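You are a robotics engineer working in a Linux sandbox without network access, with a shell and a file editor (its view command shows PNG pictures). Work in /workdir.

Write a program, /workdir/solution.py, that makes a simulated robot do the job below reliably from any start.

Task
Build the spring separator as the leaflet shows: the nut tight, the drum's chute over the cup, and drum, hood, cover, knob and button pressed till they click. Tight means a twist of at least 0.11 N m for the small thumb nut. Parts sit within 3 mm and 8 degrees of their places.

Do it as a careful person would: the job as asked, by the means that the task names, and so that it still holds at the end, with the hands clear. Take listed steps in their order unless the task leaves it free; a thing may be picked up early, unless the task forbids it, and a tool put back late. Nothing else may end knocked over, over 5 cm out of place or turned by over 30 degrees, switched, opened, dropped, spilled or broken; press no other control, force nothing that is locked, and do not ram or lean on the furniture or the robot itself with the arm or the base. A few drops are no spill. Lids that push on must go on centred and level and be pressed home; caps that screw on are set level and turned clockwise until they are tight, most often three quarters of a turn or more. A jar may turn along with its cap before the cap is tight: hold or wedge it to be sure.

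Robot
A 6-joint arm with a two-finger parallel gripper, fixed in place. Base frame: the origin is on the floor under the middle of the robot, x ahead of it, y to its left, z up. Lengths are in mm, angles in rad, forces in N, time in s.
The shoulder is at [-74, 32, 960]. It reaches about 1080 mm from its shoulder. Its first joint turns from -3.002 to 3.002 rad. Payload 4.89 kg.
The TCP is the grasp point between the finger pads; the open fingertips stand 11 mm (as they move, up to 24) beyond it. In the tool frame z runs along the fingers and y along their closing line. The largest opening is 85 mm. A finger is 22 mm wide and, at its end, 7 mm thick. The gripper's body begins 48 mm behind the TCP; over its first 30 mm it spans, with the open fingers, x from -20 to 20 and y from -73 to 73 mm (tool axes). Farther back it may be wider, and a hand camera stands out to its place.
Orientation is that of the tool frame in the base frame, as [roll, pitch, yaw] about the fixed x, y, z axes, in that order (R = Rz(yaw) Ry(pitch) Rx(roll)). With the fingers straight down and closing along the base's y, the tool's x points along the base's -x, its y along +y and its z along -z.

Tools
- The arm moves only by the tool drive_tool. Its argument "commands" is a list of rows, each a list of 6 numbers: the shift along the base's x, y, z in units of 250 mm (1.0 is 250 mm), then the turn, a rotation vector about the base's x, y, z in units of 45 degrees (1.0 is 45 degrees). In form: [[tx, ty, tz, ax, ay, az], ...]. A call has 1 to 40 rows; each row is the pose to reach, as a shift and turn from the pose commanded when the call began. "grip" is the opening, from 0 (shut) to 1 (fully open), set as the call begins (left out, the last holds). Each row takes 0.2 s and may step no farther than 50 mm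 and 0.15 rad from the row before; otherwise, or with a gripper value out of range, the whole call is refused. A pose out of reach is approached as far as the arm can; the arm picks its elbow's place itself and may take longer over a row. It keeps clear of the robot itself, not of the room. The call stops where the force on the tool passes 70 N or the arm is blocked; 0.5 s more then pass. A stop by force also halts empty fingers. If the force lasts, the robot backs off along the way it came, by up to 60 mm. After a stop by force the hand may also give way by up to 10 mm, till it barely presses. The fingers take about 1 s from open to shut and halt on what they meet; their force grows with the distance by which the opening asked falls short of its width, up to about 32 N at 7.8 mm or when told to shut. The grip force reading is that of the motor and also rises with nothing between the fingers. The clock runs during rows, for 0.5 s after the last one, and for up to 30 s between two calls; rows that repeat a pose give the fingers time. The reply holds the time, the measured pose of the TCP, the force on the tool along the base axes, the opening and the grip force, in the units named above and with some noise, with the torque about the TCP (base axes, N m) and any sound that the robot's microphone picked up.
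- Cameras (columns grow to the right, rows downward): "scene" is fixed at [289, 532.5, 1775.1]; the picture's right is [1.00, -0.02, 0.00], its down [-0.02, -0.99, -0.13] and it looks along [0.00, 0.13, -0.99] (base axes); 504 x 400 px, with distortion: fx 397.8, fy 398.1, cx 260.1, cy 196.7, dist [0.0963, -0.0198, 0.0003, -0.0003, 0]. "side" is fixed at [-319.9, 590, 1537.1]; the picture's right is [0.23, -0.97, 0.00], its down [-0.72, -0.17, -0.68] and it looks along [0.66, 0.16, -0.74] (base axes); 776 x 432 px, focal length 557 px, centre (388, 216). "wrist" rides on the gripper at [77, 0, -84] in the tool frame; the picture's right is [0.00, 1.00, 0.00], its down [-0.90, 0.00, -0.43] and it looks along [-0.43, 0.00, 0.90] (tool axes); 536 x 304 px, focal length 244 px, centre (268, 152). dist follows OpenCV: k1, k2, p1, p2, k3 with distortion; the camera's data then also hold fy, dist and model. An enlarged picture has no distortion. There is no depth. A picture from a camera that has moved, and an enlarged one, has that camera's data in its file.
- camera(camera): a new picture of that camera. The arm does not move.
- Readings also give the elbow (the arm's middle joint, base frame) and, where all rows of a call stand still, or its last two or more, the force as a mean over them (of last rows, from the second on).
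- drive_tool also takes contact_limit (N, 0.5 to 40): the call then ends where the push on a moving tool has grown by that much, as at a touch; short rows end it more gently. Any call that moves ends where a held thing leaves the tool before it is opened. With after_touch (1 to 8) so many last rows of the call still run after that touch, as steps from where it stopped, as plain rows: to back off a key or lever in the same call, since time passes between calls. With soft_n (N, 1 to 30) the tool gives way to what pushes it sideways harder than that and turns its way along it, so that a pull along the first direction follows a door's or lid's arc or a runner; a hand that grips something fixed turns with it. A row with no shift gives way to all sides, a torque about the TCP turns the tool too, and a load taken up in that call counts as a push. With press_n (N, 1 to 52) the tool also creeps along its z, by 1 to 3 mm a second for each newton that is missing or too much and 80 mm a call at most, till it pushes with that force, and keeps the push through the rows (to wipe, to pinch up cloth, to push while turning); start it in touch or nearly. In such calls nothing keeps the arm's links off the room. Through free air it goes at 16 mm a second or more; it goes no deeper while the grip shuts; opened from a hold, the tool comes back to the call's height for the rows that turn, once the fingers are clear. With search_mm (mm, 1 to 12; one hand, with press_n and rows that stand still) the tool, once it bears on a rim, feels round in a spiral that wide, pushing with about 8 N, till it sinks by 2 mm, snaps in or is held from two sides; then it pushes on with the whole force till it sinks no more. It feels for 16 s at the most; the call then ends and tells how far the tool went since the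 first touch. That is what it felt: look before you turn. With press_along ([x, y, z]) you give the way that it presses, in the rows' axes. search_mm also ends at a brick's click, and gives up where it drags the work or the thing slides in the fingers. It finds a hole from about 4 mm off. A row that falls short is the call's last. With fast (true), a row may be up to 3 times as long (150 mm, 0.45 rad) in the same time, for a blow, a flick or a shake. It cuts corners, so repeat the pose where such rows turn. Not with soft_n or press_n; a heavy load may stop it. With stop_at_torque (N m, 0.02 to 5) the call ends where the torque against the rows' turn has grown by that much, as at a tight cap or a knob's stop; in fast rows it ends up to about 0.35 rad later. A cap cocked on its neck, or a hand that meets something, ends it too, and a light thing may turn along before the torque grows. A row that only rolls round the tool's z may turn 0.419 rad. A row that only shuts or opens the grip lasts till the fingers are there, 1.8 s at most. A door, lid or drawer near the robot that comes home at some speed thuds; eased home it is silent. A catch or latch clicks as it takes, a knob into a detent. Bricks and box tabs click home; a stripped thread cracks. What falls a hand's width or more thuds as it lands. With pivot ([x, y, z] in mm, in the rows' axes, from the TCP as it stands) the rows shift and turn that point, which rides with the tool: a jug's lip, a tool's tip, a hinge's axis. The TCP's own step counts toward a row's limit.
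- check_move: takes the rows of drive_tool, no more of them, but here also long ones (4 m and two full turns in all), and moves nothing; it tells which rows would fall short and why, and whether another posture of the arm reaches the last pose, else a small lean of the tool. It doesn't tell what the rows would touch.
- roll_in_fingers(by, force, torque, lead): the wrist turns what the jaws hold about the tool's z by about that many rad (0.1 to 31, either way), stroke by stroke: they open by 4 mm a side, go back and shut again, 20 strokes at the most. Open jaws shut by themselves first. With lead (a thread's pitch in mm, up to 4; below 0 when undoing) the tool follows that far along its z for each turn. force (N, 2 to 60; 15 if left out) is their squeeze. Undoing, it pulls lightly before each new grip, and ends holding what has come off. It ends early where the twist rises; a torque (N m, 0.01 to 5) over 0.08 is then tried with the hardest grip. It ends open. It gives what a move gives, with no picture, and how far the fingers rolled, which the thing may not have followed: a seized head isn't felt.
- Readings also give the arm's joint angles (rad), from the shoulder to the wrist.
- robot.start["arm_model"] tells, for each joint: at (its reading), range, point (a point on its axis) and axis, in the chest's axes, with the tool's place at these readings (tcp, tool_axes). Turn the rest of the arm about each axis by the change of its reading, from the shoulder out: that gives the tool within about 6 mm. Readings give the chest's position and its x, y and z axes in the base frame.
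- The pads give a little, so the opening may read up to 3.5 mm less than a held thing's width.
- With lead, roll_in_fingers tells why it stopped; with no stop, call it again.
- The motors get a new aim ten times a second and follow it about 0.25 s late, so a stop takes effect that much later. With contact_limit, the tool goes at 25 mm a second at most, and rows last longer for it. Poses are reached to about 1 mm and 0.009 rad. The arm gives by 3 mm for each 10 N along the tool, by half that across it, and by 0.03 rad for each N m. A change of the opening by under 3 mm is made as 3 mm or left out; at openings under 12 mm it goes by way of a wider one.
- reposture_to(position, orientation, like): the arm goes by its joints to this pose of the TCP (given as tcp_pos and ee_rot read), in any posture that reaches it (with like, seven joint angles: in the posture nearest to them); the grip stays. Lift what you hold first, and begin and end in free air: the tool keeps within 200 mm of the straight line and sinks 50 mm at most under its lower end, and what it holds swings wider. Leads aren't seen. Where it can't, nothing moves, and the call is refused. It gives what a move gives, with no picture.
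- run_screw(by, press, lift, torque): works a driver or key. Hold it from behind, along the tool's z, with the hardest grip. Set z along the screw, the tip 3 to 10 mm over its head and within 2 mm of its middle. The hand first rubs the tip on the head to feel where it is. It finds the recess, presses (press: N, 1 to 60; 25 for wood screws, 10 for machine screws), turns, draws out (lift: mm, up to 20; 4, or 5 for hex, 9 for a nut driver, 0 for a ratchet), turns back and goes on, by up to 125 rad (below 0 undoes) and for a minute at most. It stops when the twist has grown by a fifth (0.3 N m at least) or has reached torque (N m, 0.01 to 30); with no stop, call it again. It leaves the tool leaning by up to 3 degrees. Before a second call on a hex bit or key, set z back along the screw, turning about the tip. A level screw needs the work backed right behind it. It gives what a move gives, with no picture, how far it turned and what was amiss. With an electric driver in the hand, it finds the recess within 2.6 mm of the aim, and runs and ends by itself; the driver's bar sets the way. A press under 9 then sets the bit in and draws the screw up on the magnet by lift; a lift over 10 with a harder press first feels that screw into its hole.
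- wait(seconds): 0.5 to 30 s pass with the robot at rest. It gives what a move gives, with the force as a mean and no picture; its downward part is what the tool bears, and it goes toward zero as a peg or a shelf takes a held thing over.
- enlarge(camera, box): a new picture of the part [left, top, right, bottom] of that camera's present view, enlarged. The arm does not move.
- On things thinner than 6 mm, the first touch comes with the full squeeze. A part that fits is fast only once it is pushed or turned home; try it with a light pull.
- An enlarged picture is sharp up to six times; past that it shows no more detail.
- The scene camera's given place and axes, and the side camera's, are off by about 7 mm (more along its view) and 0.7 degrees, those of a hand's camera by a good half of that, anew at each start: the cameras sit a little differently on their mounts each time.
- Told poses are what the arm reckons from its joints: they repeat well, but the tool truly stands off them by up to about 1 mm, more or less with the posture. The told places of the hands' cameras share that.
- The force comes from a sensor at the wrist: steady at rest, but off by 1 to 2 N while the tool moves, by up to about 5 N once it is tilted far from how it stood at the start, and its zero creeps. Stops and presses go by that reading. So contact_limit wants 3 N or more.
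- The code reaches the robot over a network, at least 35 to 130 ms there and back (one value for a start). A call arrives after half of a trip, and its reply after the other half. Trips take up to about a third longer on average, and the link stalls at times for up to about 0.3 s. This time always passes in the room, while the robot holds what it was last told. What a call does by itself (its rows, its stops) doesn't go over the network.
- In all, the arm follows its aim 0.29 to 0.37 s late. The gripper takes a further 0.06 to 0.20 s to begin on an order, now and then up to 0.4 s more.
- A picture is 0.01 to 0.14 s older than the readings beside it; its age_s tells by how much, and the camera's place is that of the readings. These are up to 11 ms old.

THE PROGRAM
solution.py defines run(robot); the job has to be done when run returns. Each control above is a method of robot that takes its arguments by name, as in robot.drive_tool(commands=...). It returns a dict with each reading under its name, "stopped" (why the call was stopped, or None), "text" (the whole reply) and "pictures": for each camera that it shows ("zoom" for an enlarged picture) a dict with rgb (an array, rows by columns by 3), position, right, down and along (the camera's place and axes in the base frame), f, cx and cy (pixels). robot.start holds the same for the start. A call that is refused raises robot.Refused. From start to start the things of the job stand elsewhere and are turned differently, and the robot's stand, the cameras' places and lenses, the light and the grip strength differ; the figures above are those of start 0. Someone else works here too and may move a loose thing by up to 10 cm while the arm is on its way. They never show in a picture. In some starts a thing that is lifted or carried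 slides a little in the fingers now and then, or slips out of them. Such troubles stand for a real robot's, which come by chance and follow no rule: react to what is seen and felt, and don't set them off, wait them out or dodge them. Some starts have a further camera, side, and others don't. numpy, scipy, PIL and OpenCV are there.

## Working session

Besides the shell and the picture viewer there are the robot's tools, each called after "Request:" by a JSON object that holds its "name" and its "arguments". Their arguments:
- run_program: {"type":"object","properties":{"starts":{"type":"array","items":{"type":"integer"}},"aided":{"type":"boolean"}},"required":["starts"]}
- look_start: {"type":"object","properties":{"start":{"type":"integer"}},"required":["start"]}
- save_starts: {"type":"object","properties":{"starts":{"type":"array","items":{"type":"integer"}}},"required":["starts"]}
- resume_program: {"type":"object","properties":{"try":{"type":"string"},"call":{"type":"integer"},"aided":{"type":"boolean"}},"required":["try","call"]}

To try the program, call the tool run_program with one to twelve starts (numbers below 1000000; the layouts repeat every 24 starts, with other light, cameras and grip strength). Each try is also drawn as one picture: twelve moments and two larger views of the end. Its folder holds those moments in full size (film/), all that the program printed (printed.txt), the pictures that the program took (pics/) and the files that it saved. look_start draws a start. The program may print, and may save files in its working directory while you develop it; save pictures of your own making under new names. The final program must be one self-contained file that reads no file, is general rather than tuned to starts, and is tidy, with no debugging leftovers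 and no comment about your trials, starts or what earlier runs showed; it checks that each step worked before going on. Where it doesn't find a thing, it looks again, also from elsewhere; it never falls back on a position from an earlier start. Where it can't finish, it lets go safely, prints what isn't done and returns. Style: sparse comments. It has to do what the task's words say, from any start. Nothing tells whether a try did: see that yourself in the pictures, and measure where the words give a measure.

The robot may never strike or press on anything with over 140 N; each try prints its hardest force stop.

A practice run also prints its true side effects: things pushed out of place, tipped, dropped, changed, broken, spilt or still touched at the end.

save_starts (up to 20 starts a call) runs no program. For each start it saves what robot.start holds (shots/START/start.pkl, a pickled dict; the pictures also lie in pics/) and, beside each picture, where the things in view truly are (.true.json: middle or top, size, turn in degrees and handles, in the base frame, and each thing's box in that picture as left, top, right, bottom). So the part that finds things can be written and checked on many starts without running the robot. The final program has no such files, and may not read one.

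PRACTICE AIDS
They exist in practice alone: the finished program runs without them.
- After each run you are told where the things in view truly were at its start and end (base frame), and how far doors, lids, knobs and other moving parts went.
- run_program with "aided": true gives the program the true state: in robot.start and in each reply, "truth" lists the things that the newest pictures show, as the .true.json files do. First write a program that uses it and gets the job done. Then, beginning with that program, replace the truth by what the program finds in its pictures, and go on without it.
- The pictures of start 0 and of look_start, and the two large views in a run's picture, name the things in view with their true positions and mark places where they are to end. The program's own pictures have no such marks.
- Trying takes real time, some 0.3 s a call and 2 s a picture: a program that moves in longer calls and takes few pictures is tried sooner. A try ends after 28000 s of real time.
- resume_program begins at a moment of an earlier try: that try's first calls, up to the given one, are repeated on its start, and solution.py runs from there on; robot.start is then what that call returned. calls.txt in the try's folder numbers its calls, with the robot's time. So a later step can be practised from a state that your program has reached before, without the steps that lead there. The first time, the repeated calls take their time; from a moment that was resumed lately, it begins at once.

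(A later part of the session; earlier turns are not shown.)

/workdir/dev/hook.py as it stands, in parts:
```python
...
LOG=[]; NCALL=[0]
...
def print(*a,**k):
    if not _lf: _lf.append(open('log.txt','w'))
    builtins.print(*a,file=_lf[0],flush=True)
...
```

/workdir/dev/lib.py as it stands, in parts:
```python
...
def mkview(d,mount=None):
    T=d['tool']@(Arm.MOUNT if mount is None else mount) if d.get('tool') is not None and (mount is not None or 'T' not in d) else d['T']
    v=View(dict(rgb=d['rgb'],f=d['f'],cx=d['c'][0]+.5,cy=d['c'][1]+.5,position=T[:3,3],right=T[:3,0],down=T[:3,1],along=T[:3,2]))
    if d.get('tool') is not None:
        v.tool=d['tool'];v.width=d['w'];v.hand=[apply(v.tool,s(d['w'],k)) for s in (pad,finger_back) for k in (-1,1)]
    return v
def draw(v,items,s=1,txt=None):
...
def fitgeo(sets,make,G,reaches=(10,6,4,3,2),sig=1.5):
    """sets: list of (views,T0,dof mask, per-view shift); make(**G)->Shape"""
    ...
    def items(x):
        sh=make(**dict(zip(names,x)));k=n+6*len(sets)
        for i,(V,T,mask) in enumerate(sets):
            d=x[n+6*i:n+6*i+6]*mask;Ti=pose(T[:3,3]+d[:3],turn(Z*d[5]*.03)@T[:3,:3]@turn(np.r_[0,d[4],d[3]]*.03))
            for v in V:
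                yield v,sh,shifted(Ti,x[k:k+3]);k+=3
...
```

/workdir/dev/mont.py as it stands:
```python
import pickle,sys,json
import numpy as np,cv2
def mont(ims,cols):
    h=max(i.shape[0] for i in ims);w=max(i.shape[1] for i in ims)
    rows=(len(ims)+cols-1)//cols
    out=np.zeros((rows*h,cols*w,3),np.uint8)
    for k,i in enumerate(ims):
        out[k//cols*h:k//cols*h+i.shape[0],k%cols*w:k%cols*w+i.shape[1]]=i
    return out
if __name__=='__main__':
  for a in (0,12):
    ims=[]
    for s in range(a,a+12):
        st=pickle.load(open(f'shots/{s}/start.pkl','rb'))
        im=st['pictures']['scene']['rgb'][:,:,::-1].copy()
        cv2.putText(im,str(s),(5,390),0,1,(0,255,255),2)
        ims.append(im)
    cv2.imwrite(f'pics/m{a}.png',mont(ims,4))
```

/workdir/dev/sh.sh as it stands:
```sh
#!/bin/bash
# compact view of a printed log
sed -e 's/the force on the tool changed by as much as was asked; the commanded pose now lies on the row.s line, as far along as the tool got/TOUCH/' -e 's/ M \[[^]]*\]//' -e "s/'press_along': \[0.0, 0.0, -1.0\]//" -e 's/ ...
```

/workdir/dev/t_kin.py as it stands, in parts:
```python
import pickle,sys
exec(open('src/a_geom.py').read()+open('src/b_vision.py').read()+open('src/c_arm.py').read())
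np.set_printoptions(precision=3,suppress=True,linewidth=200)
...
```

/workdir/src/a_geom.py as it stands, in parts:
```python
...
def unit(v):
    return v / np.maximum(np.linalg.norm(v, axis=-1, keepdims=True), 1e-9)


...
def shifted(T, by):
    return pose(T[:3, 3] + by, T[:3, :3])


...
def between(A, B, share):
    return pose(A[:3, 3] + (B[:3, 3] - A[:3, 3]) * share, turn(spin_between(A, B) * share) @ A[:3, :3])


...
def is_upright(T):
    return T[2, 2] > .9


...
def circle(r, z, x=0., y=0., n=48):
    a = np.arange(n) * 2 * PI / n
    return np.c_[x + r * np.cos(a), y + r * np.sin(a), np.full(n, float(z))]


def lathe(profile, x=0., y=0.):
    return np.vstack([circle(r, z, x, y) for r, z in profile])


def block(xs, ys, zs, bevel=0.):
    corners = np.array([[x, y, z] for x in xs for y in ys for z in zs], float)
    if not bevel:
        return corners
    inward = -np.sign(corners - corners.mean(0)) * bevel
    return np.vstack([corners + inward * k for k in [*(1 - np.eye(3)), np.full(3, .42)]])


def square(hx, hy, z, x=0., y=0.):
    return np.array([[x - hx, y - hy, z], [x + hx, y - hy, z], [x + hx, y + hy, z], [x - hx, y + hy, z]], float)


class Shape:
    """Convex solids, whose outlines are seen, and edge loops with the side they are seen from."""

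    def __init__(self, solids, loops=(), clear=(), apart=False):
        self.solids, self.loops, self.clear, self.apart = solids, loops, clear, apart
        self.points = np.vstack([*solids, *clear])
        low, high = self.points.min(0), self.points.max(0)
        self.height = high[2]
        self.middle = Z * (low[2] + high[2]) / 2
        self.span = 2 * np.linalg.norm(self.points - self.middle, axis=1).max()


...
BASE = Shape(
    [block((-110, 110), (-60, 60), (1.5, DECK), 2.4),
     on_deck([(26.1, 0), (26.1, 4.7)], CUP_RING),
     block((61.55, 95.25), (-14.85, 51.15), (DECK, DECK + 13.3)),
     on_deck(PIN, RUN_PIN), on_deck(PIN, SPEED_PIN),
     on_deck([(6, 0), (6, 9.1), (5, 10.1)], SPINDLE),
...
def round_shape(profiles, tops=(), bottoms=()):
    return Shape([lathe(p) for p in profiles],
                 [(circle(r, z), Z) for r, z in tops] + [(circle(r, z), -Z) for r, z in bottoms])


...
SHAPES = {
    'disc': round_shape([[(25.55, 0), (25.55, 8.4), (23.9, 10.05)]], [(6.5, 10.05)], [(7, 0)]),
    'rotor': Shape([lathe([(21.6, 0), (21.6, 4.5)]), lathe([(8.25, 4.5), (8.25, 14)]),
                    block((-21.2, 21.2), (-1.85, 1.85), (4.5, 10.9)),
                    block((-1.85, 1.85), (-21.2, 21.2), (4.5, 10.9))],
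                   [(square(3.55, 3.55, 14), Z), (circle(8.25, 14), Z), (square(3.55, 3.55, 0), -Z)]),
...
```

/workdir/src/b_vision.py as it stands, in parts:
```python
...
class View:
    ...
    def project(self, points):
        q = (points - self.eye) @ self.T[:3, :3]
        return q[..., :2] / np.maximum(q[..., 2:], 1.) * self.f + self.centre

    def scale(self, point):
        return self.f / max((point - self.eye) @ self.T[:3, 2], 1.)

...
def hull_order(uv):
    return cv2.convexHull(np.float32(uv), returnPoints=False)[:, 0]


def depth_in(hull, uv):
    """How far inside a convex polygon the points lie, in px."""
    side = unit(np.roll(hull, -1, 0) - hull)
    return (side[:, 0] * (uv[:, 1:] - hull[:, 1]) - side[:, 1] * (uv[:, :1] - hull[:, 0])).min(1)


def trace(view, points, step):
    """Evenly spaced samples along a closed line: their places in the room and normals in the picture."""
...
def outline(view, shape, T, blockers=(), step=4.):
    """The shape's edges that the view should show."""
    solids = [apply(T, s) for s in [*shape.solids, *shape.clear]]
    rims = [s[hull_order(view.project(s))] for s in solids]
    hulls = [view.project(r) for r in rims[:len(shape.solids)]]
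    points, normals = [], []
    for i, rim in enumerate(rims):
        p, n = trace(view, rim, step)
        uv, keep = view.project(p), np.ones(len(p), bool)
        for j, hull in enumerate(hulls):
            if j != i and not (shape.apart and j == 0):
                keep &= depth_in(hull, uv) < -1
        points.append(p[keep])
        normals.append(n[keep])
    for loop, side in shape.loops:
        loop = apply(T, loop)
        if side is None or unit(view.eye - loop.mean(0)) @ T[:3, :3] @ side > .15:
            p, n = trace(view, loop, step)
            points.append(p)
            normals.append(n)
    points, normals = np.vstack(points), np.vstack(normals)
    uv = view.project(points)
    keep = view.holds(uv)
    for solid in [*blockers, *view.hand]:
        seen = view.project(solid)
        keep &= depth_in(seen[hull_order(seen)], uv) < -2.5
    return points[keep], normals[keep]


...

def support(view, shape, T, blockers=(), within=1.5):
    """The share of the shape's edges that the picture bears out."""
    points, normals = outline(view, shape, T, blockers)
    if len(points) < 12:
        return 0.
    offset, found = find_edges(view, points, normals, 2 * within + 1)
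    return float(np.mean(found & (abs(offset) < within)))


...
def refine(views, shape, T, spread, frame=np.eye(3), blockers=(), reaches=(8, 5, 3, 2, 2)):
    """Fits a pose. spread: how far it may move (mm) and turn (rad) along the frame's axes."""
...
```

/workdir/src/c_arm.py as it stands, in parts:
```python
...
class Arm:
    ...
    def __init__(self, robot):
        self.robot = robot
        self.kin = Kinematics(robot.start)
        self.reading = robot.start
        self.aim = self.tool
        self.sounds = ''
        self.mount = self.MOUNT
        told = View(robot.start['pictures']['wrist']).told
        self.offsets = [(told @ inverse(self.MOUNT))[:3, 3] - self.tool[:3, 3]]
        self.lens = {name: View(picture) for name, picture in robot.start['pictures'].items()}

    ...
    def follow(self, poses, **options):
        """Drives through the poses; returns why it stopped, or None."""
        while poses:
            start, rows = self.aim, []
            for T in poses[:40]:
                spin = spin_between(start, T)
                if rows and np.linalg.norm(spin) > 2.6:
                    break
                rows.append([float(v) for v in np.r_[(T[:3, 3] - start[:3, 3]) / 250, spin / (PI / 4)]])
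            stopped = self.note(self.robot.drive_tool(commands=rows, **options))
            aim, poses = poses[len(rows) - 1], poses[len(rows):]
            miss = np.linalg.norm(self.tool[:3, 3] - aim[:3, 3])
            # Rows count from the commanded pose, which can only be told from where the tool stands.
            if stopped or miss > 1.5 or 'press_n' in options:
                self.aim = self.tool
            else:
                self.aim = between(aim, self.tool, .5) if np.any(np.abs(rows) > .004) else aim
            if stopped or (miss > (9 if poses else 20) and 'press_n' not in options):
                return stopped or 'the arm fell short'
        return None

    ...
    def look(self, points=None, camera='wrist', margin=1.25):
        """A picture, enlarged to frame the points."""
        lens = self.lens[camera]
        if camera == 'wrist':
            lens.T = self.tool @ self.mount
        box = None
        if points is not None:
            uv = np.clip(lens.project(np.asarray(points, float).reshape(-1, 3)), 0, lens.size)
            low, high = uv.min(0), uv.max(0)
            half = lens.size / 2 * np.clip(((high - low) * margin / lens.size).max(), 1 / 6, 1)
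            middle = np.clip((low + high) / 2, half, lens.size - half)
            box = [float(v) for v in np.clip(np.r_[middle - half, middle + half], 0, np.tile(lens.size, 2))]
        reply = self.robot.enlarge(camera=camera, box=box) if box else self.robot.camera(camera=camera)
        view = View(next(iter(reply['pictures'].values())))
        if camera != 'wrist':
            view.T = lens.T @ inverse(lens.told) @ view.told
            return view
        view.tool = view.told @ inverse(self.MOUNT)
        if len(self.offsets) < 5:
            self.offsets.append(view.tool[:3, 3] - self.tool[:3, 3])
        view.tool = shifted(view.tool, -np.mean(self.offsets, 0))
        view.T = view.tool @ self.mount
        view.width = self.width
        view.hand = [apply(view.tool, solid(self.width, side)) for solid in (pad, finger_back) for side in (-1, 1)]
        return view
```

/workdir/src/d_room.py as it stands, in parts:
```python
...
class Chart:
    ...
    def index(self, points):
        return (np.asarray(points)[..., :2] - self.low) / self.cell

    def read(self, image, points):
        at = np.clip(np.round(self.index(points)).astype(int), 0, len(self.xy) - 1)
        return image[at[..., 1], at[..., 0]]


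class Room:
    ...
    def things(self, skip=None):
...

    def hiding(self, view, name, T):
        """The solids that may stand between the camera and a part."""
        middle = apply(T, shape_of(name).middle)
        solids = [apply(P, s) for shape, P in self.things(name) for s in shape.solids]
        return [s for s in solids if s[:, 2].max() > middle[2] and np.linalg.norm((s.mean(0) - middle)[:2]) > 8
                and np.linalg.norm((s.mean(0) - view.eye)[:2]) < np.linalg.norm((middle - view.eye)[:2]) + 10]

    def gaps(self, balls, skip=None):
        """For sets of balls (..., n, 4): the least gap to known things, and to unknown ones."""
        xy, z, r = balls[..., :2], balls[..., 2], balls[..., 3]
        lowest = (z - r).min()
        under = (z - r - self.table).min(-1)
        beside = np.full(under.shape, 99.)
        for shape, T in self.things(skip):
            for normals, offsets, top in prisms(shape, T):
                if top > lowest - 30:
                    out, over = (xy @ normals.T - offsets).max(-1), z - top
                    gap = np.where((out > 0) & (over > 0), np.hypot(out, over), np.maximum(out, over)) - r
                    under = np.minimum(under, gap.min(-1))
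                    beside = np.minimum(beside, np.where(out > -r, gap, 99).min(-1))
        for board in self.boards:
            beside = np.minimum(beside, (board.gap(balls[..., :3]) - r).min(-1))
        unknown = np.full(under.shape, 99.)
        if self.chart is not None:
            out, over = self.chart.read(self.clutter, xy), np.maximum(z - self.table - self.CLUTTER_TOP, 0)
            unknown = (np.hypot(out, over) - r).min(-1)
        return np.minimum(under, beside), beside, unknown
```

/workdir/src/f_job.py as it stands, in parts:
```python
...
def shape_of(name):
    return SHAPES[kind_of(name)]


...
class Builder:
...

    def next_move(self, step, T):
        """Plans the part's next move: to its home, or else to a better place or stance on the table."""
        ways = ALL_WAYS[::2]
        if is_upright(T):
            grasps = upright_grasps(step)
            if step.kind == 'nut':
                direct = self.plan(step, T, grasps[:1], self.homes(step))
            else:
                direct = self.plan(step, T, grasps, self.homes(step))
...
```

```bash
cd /workdir && cat > dev/stat.py <<'E'
import sys,re,glob
for r in sys.argv[1:]:
  for f in sorted(glob.glob(f'/workdir/runs/{r}/log.txt')):
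    out=[]
    for l in open(f):
        l=l.strip()
        if l.startswith('lower') and 'False' in l: out.append('L:'+re.sub(r"np\.|array|[()' ]|False_?,| cpu.*",'',l[6:]))
        if l.startswith('confirm') and 'False' in l: out.append('C:'+l.split("'")[1])
        if l.startswith('TROUBLE'): out.append(l[8:70])
        if l.startswith('hold'):
            v=[float(x) for x in re.findall(r'-?\d+\.\d*',l)]
            if max(map(abs,v[:3]))>1.2 or max(map(abs,v[3:]))>2: out.append('H:'+re.sub(' +',' ',l[5:]))
        m=re.match(r'@(\d+) (\w+) (\w+) support ([\d.]+)',l)
        if m and float(m[4])<.65 and m[2]!='check_hold': out.append('@%s %s %s %s'%(m[1],m[2][:7],m[3],m[4]))
        if 'heard' in l and 'snap' not in l: out.append(l[:6]+l[l.index('heard'):][:40])
    print(f.split('/')[-2],'; '.join(out))
E
python dev/stat.py 012_* '013_start4' 013_start8 013_start9 013_start10 '012_start*'; dev/sh.sh runs/013_start10/log.txt | grep -E -B3 -A14 'TROUBLE' | cut -c1-150;  grep -h next_move runs/013_start{4,8,9,10}/log.txt | awk 'NR%2==0' | grep -v "'home', [0-3]" | sed 's/array//g;s/next_move//' | cut -c1-110
```

```text
012_start0 @14 inspect disc 0.61; L:disc,[0.6,10.18]cpu0.0; L:rotor,[0.28,15.11]cpu0.0; H:nut shift [-0.58 -0.16 1.56] turn [ 0.04 0.67 -0. ]; @116 check_b battery 0.41; C:rear battery; @165 inspect knob 0.61; @185 inspect cover 0.57
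012_start5 @168 inspect cover 0.51; 168 cover the cover is no longer there; H:cup shift [ 0.51 0.09 -1.29] turn [-0.03 -1.15 -0.01]
013_start4 L:rotor,[0.3,25.85]cpu0.0; @122 check_b battery 0.54; L:knob,[0.19,8.77]cpu0.0; @219 inspect cover 0.56
013_start8 L:disc,[0.25,8.37]cpu0.0; L:rotor,[0.32,25.11]cpu0.0; @131 check_b battery 0.41; C:rear battery; L:button,[0.05,8.04]cpu0.0; L:knob,[0.11,8.56]cpu0.0; @274 check_b cup 0.58
013_start9 L:rotor,[0.52,14.67]cpu0.0; @196 inspect cover 0.62; H:cover shift [-1.64 0.01 0.48] turn [ 0.02 -1.23 -0.15]; @257 inspect drum 0.61
013_start10 @31 inspect disc 0.03; 31 disc the disc is no longer there; @226 check_b base 0.22; @226 check_b base 0.23
012_start0 @14 inspect disc 0.61; L:disc,[0.6,10.18]cpu0.0; L:rotor,[0.28,15.11]cpu0.0; H:nut shift [-0.58 -0.16 1.56] turn [ 0.04 0.67 -0. ]; @116 check_b battery 0.41; C:rear battery; @165 inspect knob 0.61; @185 inspect cover 0.57
012_start5 @168 inspect cover 0.51; 168 cover the cover is no longer there; H:cup shift [ 0.51 0.09 -1.29] turn [-0.03 -1.15 -0.01]
  #29 t=34 3 {'grip': 0.78} [100.6, 588.4, 800.8] F [0.3, -0.3, 0.2] w 66.5 0.0
  #30 t=36 3 [100.6, 588.6, 786.7] F [0.5, -0.9, 0.1] w 66.5 0.2
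  @31 inspect disc support 0.03 [ 98.86 588.77 739.89] yaw -169.0 tilt 0.0
TROUBLE 31 disc the disc is no longer there
  #32 t=37 3 [100.6, 588.3, 846.1] F [0.0, -0.5, -0.6] w 66.5 0.0
next_move ('disc', 'home', 0.9, 51, 'lean', 0, 0, 'q6', ([-1.09,  0.96]), ([198.67, 771.38])) cpu 0.1
  #34 t=42 20 {'grip': 1.0} [59.2, 685.4, 839.7] F [0.4, -1.1, 0.4] w 85.2 0.0
  @35 inspect disc support 0.99 [ 70.77 676.35 738.97] yaw 30.0 tilt 0.0
next_move ('disc', 'home', 0.9, 51, 'lean', 0, 0, 'q6', ([-1.09,  0.96]), ([198.67, 771.38])) cpu 0.1
  #36 t=44 3 {'grip': 0.78} [70.7, 676.0, 799.9] F [0.9, -0.3, 0.3] w 66.5 0.0
  #37 t=46 3 [70.5, 676.3, 785.2] F [0.6, -0.6, -0.1] w 66.5 0.2
  @38 inspect disc support 1.00 [ 70.59 676.48 738.9 ] yaw -40.0 tilt 0.0
  #39 t=48 4 {'cl': 7} [70.5, 676.4, 763.1] F [0.1, -0.6, 0.0] w 66.5 0.1
  #40 t=50 1 {'grip': 0.0} [70.5, 676.4, 763.3] F [0.0, -0.8, 0.3] w 50.3 29.4
  #41 t=51 1 [70.1, 676.6, 783.3] F [0.1, -0.2, -1.4] w 50.3 29.1
  #42 t=56 20 [211.0, 774.9, 871.3] F [0.0, -0.7, -0.6] w 50.3 29.0
  @43 check_hold disc support 1.00 [210.78 774.57 846.35] yaw -165.3 tilt 0.3
hold disc shift [0.45 0.12 0.08] turn [ 0.01  0.15 -0.01]
 ('rotor', 'home', 4.2, 43, 'lean', 0, 0, 'q6', ([ 0.61, -0.29]), ([143.28, 749.84])) cpu 0.2
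 ('cover', 'aside', 3.8, 74.0, 'lean', 12, 12, 'q6', ([0.02, 0.4 ]), ([ 11.4 , 622.73])) cpu 0.6
 ('cover', 'raise', 2.1, 74.0, 'lean', 38, 52, 'q6', ([0.24, 0.02]), ([ 25.15, 645.97])) cpu 0.2
 ('drum', 'aside', 3.5, 59.2, 'lean', 0, 0, 'q6', ([-0.06, -1.  ]), ([352.65, 659.02])) cpu 0.2
 ('drum', 'raise', 1.6, 59.2, 'lean', 45, 45, 'q6', ([-1.13,  0.68]), ([365.44, 625.26])) cpu 0.2
 ('rotor', 'home', 4.4, 43, 'lean', 0, 0, 'q6', ([ 1.53, -0.25]), ([136.89, 697.52])) cpu 0.1
 ('cover', 'raise', 2.5, 74.0, 'lean', 38, 52, 'q6', ([-0.83,  0.48]), ([398.02, 630.04])) cpu 0.4
 ('rotor', 'home', 5.4, 43, 'lean', 0, 0, 'q6', ([-1.01, -0.11]), ([ 70.67, 684.54])) cpu 0.2
 ('cover', 'raise', 1.6, 74.0, 'lean', 45, 45, 'q6', ([-0.91,  0.65]), ([330.9 , 673.09])) cpu 0.4
 ('drum', 'raise', 1.9, 59.2, 'lean', 45, 45, 'q6', ([-1.42, -1.17]), ([330.98, 613.08])) cpu 0.5
 ('rotor', 'home', 5.1, 43, 'lean', 0, 0, 'q6', ([-0.38, -0.25]), ([198.95, 771.84])) cpu 0.1
 ('cover', 'aside', 2.5, 74.0, 'lean', 0, 0, 'q6', ([-2.45, -0.23]), ([ 59.08, 709.56])) cpu 0.4
 ('cover', 'raise', 2.5, 74.0, 'lean', 38, 52, 'q6', ([-0.23, -1.43]), ([ 59.87, 682.57])) cpu 0.2
 ('drum', 'raise', 1.2, 59.2, 'lean', 45, 45, 'q6', ([ 0.13, -0.62]), ([ 85.73, 687.3 ])) cpu 0.2
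```

```bash
cd /workdir && cat > dev/show.py <<'E'
exec(open('/workdir/dev/lib.py').read())
import functools
@functools.cache
def load(run): return {d['n']:d for d in pickle.load(open(f'/workdir/runs/{run}/LOG.pkl','rb'))}
def show(items,cols=3,s=1,plain=False):
    ims=[]
    for run,n in items:
        d=load(run)[n];v=mkview(d)
        best={f[0]:f for f in sorted(d['fits'],key=lambda f:f[3])}
        ims.append(draw(v,[] if plain else [(BASE if k=='base' else SHAPES[k],f[1],f[2]) for k,f in best.items() if k!='?'],s,f"{run[-7:]} {n} {d['who'][-1]} "+' '.join('%.2f'%f[3] for f in best.values())))
    cv2.imwrite('/workdir/pics/v.png',mont(ims,cols))
if __name__=='__main__':
    a=sys.argv[1:];s=2 if 'x' in a else 1;items=[]
    for w in a:
        if '_' in w: run=w
        elif w.isdigit(): items.append((run,int(w)))
    show(items,3 if s==1 else 2,s,'p' in a)
E
python dev/show.py 012_start0 14 165 185 116 012_start5 165 168 013_start9 196 257 013_start8 274
```

```text
(no output)
```

View /workdir/pics/v.png

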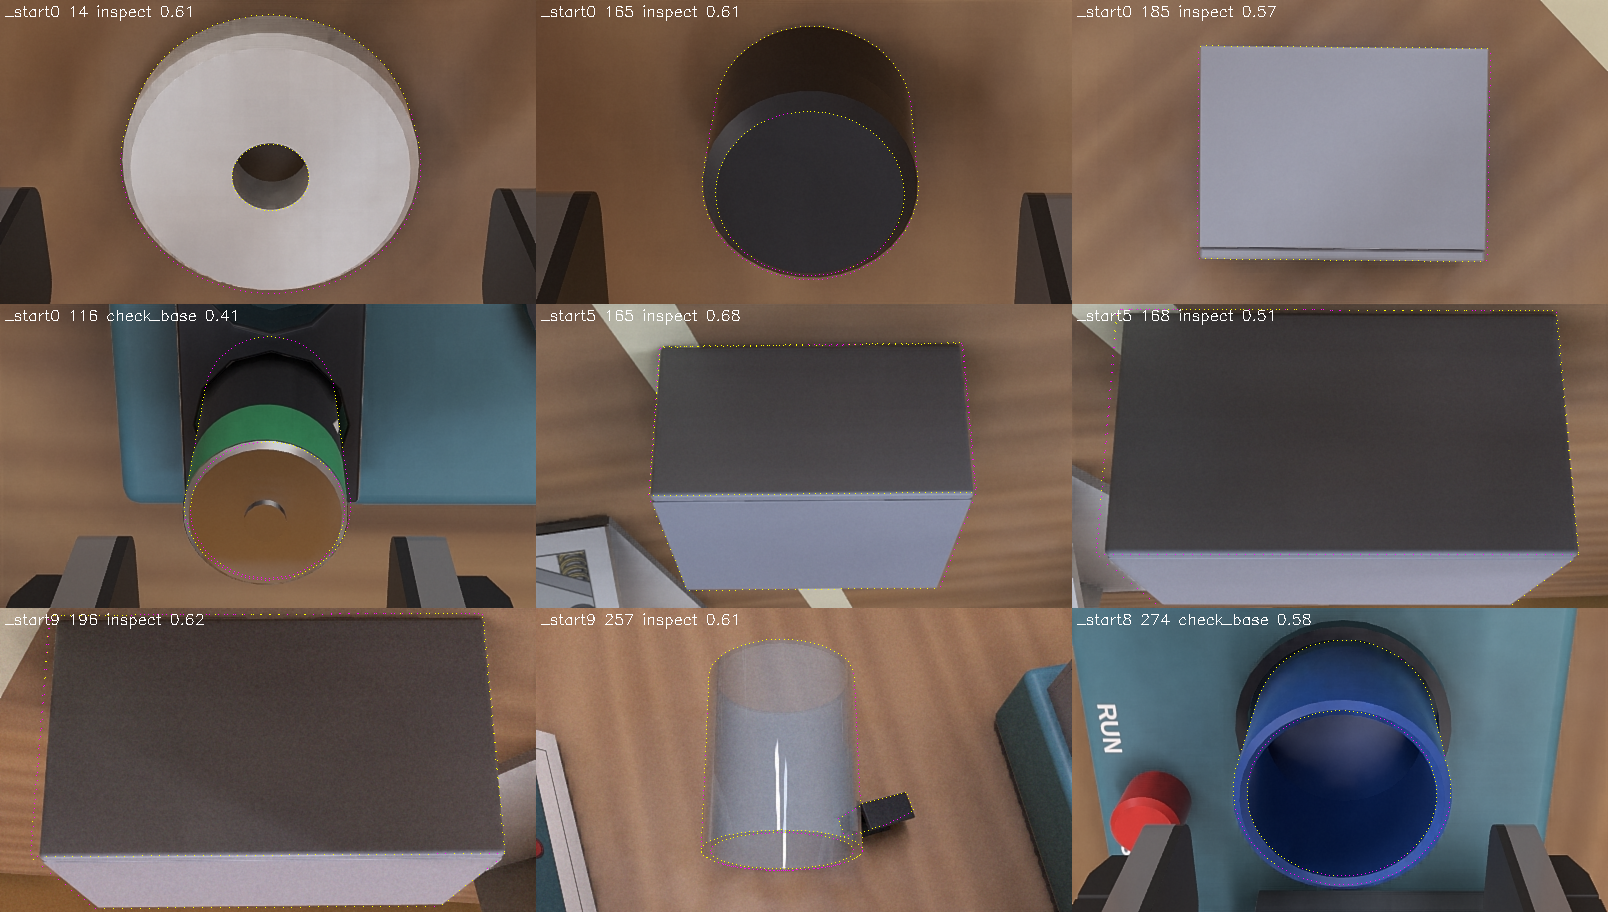

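```bash
cd /workdir && python - <<'E'
s=open('src/b_vision.py').read()
s=s.replace('''    for loop, side in shape.loops:
        loop = apply(T, loop)
        if side is None or unit(view.eye - loop.mean(0)) @ T[:3, :3] @ side > .15:
            p, n = trace(view, loop, step)
            points.append(p)
            normals.append(n)
''','''    for loop, side in shape.loops:
        loop = apply(T, loop)
        p, n = trace(view, loop, step)
        facing = unit(p - loop.mean(0)) if side is None else T[:3, :3] @ side
        keep = (unit(view.eye - p) * facing).sum(1) > .15
        points.append(p[keep])
        normals.append(n[keep])
''')
s=s.replace("keep &= depth_in(seen[hull_order(seen)], uv) < -2.5","keep &= (depth_in(seen[hull_order(seen)], uv) < -2.5) | (points[:, 2] > solid[:, 2].max())")
s=s.replace("def support(view, shape, T, blockers=(), within=1.5):","def support(view, shape, T, blockers=(), within=1.6):")
open('src/b_vision.py','w').write(s)
s=open('src/c_arm.py').read()
s=s.replace('''            uv = np.clip(lens.project(np.asarray(points, float).reshape(-1, 3)), 0, lens.size)
            low, high = uv.min(0), uv.max(0)
            half = lens.size / 2 * np.clip(((high - low) * margin / lens.size).max(), 1 / 6, 1)
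''','''            points = np.asarray(points, float).reshape(-1, 3)
            uv = np.clip(lens.project(points), 0, lens.size)
            low, high = uv.min(0), uv.max(0)
            share = max(((high - low) * margin / lens.size).max(), lens.scale(points.mean(0)) / 4.5)
            half = lens.size / 2 * np.clip(share, 1 / 6, 1)
''')
s=s.replace('''            if stopped or miss > 1.5 or 'press_n' in options:
                self.aim = self.tool
            else:
                self.aim = between(aim, self.tool, .5) if np.any(np.abs(rows) > .004) else aim
''','''            self.calm = 0 if stopped or miss > 1.6 or 'press_n' in options else self.calm + 1
            self.aim = between(aim, self.tool, max(1 / max(self.calm, 1), .2))
''')
s=s.replace("        self.aim = self.tool\n        self.sounds = ''","        self.aim, self.calm = self.tool, 1\n        self.sounds = ''")
s=s.replace("        self.aim = self.tool\n        return stopped","        self.aim, self.calm = self.tool, 0\n        return stopped")
open('src/c_arm.py','w').write(s)
s=open('src/d_room.py').read()
a=s.index("    def hiding(");b=s.index("    def gaps(")
s=s[:a]+'''    def hiding(self, view, name, T):
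        """The solids that may stand between the camera and a part."""
        points = apply(T, shape_of(name).points)
        middle, near = apply(T, shape_of(name).middle), []

        def away(solid, origin):
            return np.linalg.norm((solid - origin)[..., :2], axis=-1)
        for shape, P in self.things(name):
            for solid in (apply(P, s) for s in shape.solids):
                inside = away(solid, middle).max() < away(points, middle).max() + 1
                if not inside and away(solid, view.eye).min() < away(middle, view.eye):
                    near.append(solid)
        return near

'''+s[b:]
open('src/d_room.py','w').write(s)
s=open('src/a_geom.py').read()
s=s.replace('''    """Convex solids, whose outlines are seen, and edge loops with the side they are seen from."""''','''    """Convex solids, whose outlines are seen, and edge loops with the side they face (None: outward)."""''')
open('src/a_geom.py','w').write(s)
E
cat > dev/t_z.py <<'E'
exec(open('/workdir/dev/show.py').read().split("if __name__")[0].split('\n',1)[1]) if 0 else None
exec(open('/workdir/dev/lib.py').read())
runs=['012_start0','012_start5','013_start4','013_start8','013_start9','013_start10']
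from collections import defaultdict
S=defaultdict(list)
for r in runs:
    L=pickle.load(open(f'runs/{r}/LOG.pkl','rb'))
    for d in L:
        if d['who'][-1]=='inspect' and d['fits'] and d['fits'][-1][3]>.5:
            k,T,bl,_=d['fits'][-1]
            if is_upright(T): S[k].append((mkview(d),T,d['who'][-2]))
if __name__=='__main__':
  for k in S:
    z=[];q=[]
    for v,T,w in S[k]:
        U=refine([v],SHAPES[k],T,[3,3,4,0,0,.05*(k in('rotor','cover','drum'))],reaches=(10,8,5,3,2,2));z.append(U[2,3]-T[2,3]);q.append(support(v,SHAPES[k],U))
    print(k,len(z),'dz %.2f +- %.2f'%(np.mean(z),np.std(z)),'support %.2f'%np.mean(q),np.round(z[:8],1))
E
python dev/t_z.py
```

```text
disc 13 dz -1.02 +- 0.54 support 1.00 [-1.8 -1.9 -1.5 -1.2 -0.9 -0.6 -0.6 -0.5]
rotor 12 dz 1.29 +- 0.78 support 0.96 [1.3 0.1 1.3 0.3 1.9 0.9 2.1 1.1]
nut 12 dz -0.91 +- 0.82 support 0.90 [-2.8 -1.1 -2.1 -0.6 -0.7 -0.3 -0.4 -0.4]
battery 24 dz -0.05 +- 0.55 support 0.89 [-1.2 -0.9 -1.1 -0.8 -0.4 -0.4  0.1 -0.3]
button 12 dz 0.10 +- 0.59 support 0.96 [-0.9 -0.8 -0.1 -0.4  0.4  0.3  0.6  0.3]
knob 12 dz -0.69 +- 0.50 support 0.93 [-1.5 -1.5 -1.  -0.8 -1.  -0.5 -0.2 -0.1]
cover 12 dz 0.10 +- 0.22 support 1.00 [-0.2  0.3 -0.1  0.3  0.1  0.1 -0.3  0.3]
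cup 12 dz 0.91 +- 0.78 support 0.90 [ 0.6 -0.4  2.   0.5  1.6  0.3  1.5  0.4]
drum 12 dz -0.39 +- 0.23 support 0.95 [-0.7 -0.2 -0.5 -0.3 -0.4 -0.1 -0.9 -0.4]
ring 12 dz -0.48 +- 0.51 support 1.00 [-1.7 -1.  -0.1 -0.2 -0.8 -0.3 -0.3 -0.2]
hood 12 dz -0.56 +- 0.48 support 0.99 [-1.5 -1.3 -0.1 -0.1 -0.8 -0.4 -0.4 -0.3]
hopper 12 dz 0.15 +- 0.35 support 0.99 [-0.4 -0.3  0.7  0.3  0.4  0.   0.4  0. ]
```

```bash
cd /workdir && cat > dev/g5.py <<'E'
exec(open('/workdir/dev/t_z.py').read().split("if __name__=='__main__'")[0])
def rotor(R,h,rh,H,L,w,hr,sq): return Shape([lathe([(R,0),(R,h)]),lathe([(rh,h),(rh,H)]),block((-L,L),(-w,w),(h,hr)),block((-w,w),(-L,L),(h,hr))],[(square(sq,sq,H),Z),(circle(rh,H),Z)])
def cup(R,z0,zb,Rt,H,ri): return round_shape([[(R,z0),(R,zb),(Rt,H)]],[(ri,H)])
def battery(R,zb,Rt,H,zg):
    s=round_shape([[(R,0),(R,zb),(Rt,H)],[(3.3,H),(3.3,50)]],[(Rt,H)]);s.loops+=[(circle(R,zg),None),(circle(R,zb),None)];return s
def button(R,zb,Rt,H): return round_shape([[(R,0),(R,zb),(Rt,H)]],[(Rt,H)])
def nut(Rt,z0,R,z1,z2,H,rn,rh): return round_shape([[(Rt,z0),(R,z1),(R,z2),(Rt,H)],[(rn,0),(rn,z0)]],[(rh,H)])
def hopper(r0,z0,R,z1,H,ri): return round_shape([[(r0,z0),(R,z1),(R,H)],[(11.1,0),(11.1,12)]],[(ri,H),(R,H)])
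J=dict(rotor=(rotor,dict(R=21.6,h=4.5,rh=8.25,H=14,L=21.2,w=1.85,hr=10.9,sq=3.55)),cup=(cup,dict(R=22.05,z0=.8,zb=35,Rt=21.2,H=35.9,ri=19.1)),battery=(battery,dict(R=13,zb=46.8,Rt=12,H=47.8,zg=36)),
 button=(button,dict(R=8.5,zb=13.1,Rt=7,H=14.6)),nut=(nut,dict(Rt=10.7,z0=3.7,R=11.3,z1=4.3,z2=13.3,H=13.9,rn=7.2,rh=3.25)),hopper=(hopper,dict(r0=15.8,z0=12,R=25.05,z1=27.3,H=36.6,ri=21.95)))
ims=[]
for k,(mk,G) in J.items():
    sets=[([v],shifted(refine([v],SHAPES[k],shifted(T,-Z*.6),[3,3,0,0,0,0]),0*Z),np.array([1,1,0,0,0,k=='rotor'])) for v,T,w in S[k][2:12]]
    g,it,res=fitgeo(sets,mk,G,reaches=(14,8,5,3,2) if k=='battery' else (6,4,3,2))
    print(k,g,round(res,2),np.round([support(*i) for i in it],2));ims.append(draw(it[1][0],[it[1][1:]],1))
cv2.imwrite('pics/v.png',mont(ims,3))
E
python dev/g5.py
```

```text
rotor {'R': 22.03, 'h': 4.09, 'rh': 8.4, 'H': 13.42, 'L': 21.49, 'w': 1.95, 'hr': 10.06, 'sq': 3.58} 0.21 [0.99 0.99 0.98 0.98 0.95 0.96 0.94 0.98 0.99 0.98]
cup {'R': 22.31, 'z0': 0.36, 'zb': 35.73, 'Rt': 21.2, 'H': 35.74, 'ri': 19.19} 0.12 [0.99 0.98 0.99 0.99 0.99 1.   0.99 1.   1.   0.99]
battery {'R': 12.93, 'zb': 46.56, 'Rt': 12.03, 'H': 48.13, 'zg': 32.4} 0.3 [0.9  0.97 0.93 0.97 0.92 0.95 0.93 0.97 0.91 0.97]
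button {'R': 8.57, 'zb': 13.06, 'Rt': 7.05, 'H': 14.63} 0.12 [0.93 0.92 1.   0.98 0.98 0.98 0.99 0.94 0.98 0.96]
nut {'Rt': 10.88, 'z0': 3.7, 'R': 11.38, 'z1': 4.59, 'z2': 12.87, 'H': 14.01, 'rn': 7.2, 'rh': 3.29} 0.52 [0.92 0.88 0.98 0.91 0.97 0.85 0.89 0.91 0.96 0.93]
hopper {'r0': 15.8, 'z0': 12.0, 'R': 25.23, 'z1': 27.37, 'H': 36.48, 'ri': 22.08} 0.11 [0.99 0.99 0.99 1.   0.99 0.99 1.   0.99 1.   1.  ]
```

View /workdir/pics/v.png

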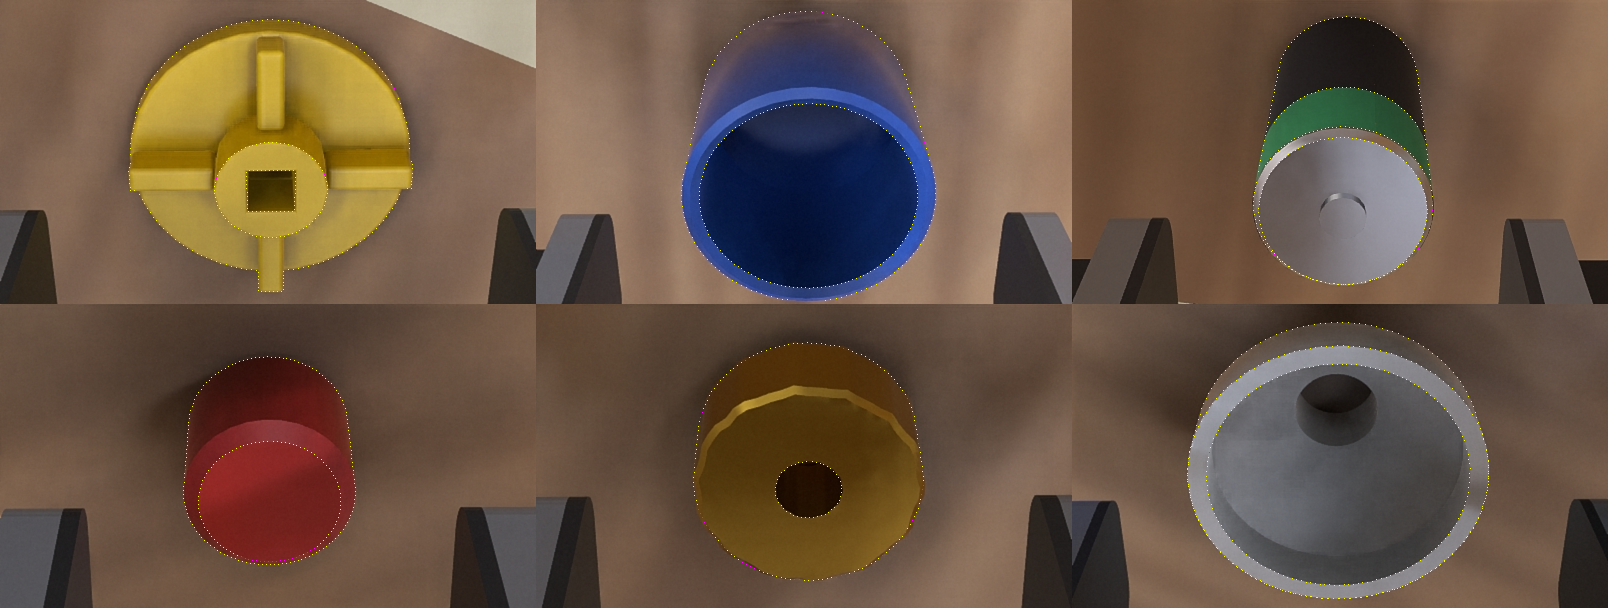

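```bash
cd /workdir && cat > dev/g6.py <<'E'
exec(open('/workdir/dev/t_z.py').read().split("if __name__=='__main__'")[0])
def rotor(R,z0,h,rh,H,L,w,hr,sq): return Shape([lathe([(R,z0),(R,h)]),lathe([(rh,h),(rh,H)]),block((-L,L),(-w,w),(h,hr)),block((-w,w),(-L,L),(h,hr))],[(square(sq,sq,H),Z),(circle(rh,H),Z)])
G=dict(R=21.6,z0=2,h=5.5,rh=8.25,H=14,L=21.2,w=1.85,hr=10.9,sq=3.55)
sets=[([v],refine([v],SHAPES['rotor'],shifted(T,-Z*.6),[3,3,0,0,0,0]),np.array([1,1,0,0,0,1])) for v,T,w in S['rotor'][2:12]]
for r in runs[1:]:
    for d in pickle.load(open(f'runs/{r}/LOG.pkl','rb')):
        if d['who'][-1]=='check_hold' and d['fits'][0][0]=='rotor': sets.append(([mkview(d)],shifted(d['fits'][0][1],-Z*.6),np.array([1,1,.2,0,0,1])));break
g,it,res=fitgeo(sets,rotor,G,reaches=(8,6,4,3,2),sig=3)
print(g,round(res,2),np.round([support(*i) for i in it],2))
ims=[draw(it[k][0],[it[k][1:]],1) for k in (0,1,11)]
# rotor as seen later, from the side
for r in runs[1:4]:
    L=[d for d in pickle.load(open(f'runs/{r}/LOG.pkl','rb')) if d['who'][-1]=='check_base' and d['who'][-2]=='line_up']
    for d in L:
        if d['fits']==[] : last=d
    ds=[d for d in L if not d['fits']];ims.append(ds[2]['rgb'][:,:,::-1])
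cv2.imwrite('pics/v.png',mont(ims,3))
E
python dev/g6.py
```

```text
{'R': 21.8, 'z0': 1.85, 'h': 5.77, 'rh': 8.31, 'H': 15.1, 'L': 21.26, 'w': 1.93, 'hr': 11.71, 'sq': 3.53} 0.23 [0.99 0.99 0.98 0.98 0.96 0.97 0.96 0.99 0.99 0.98 1.   0.96 0.96 0.96 0.99]
```

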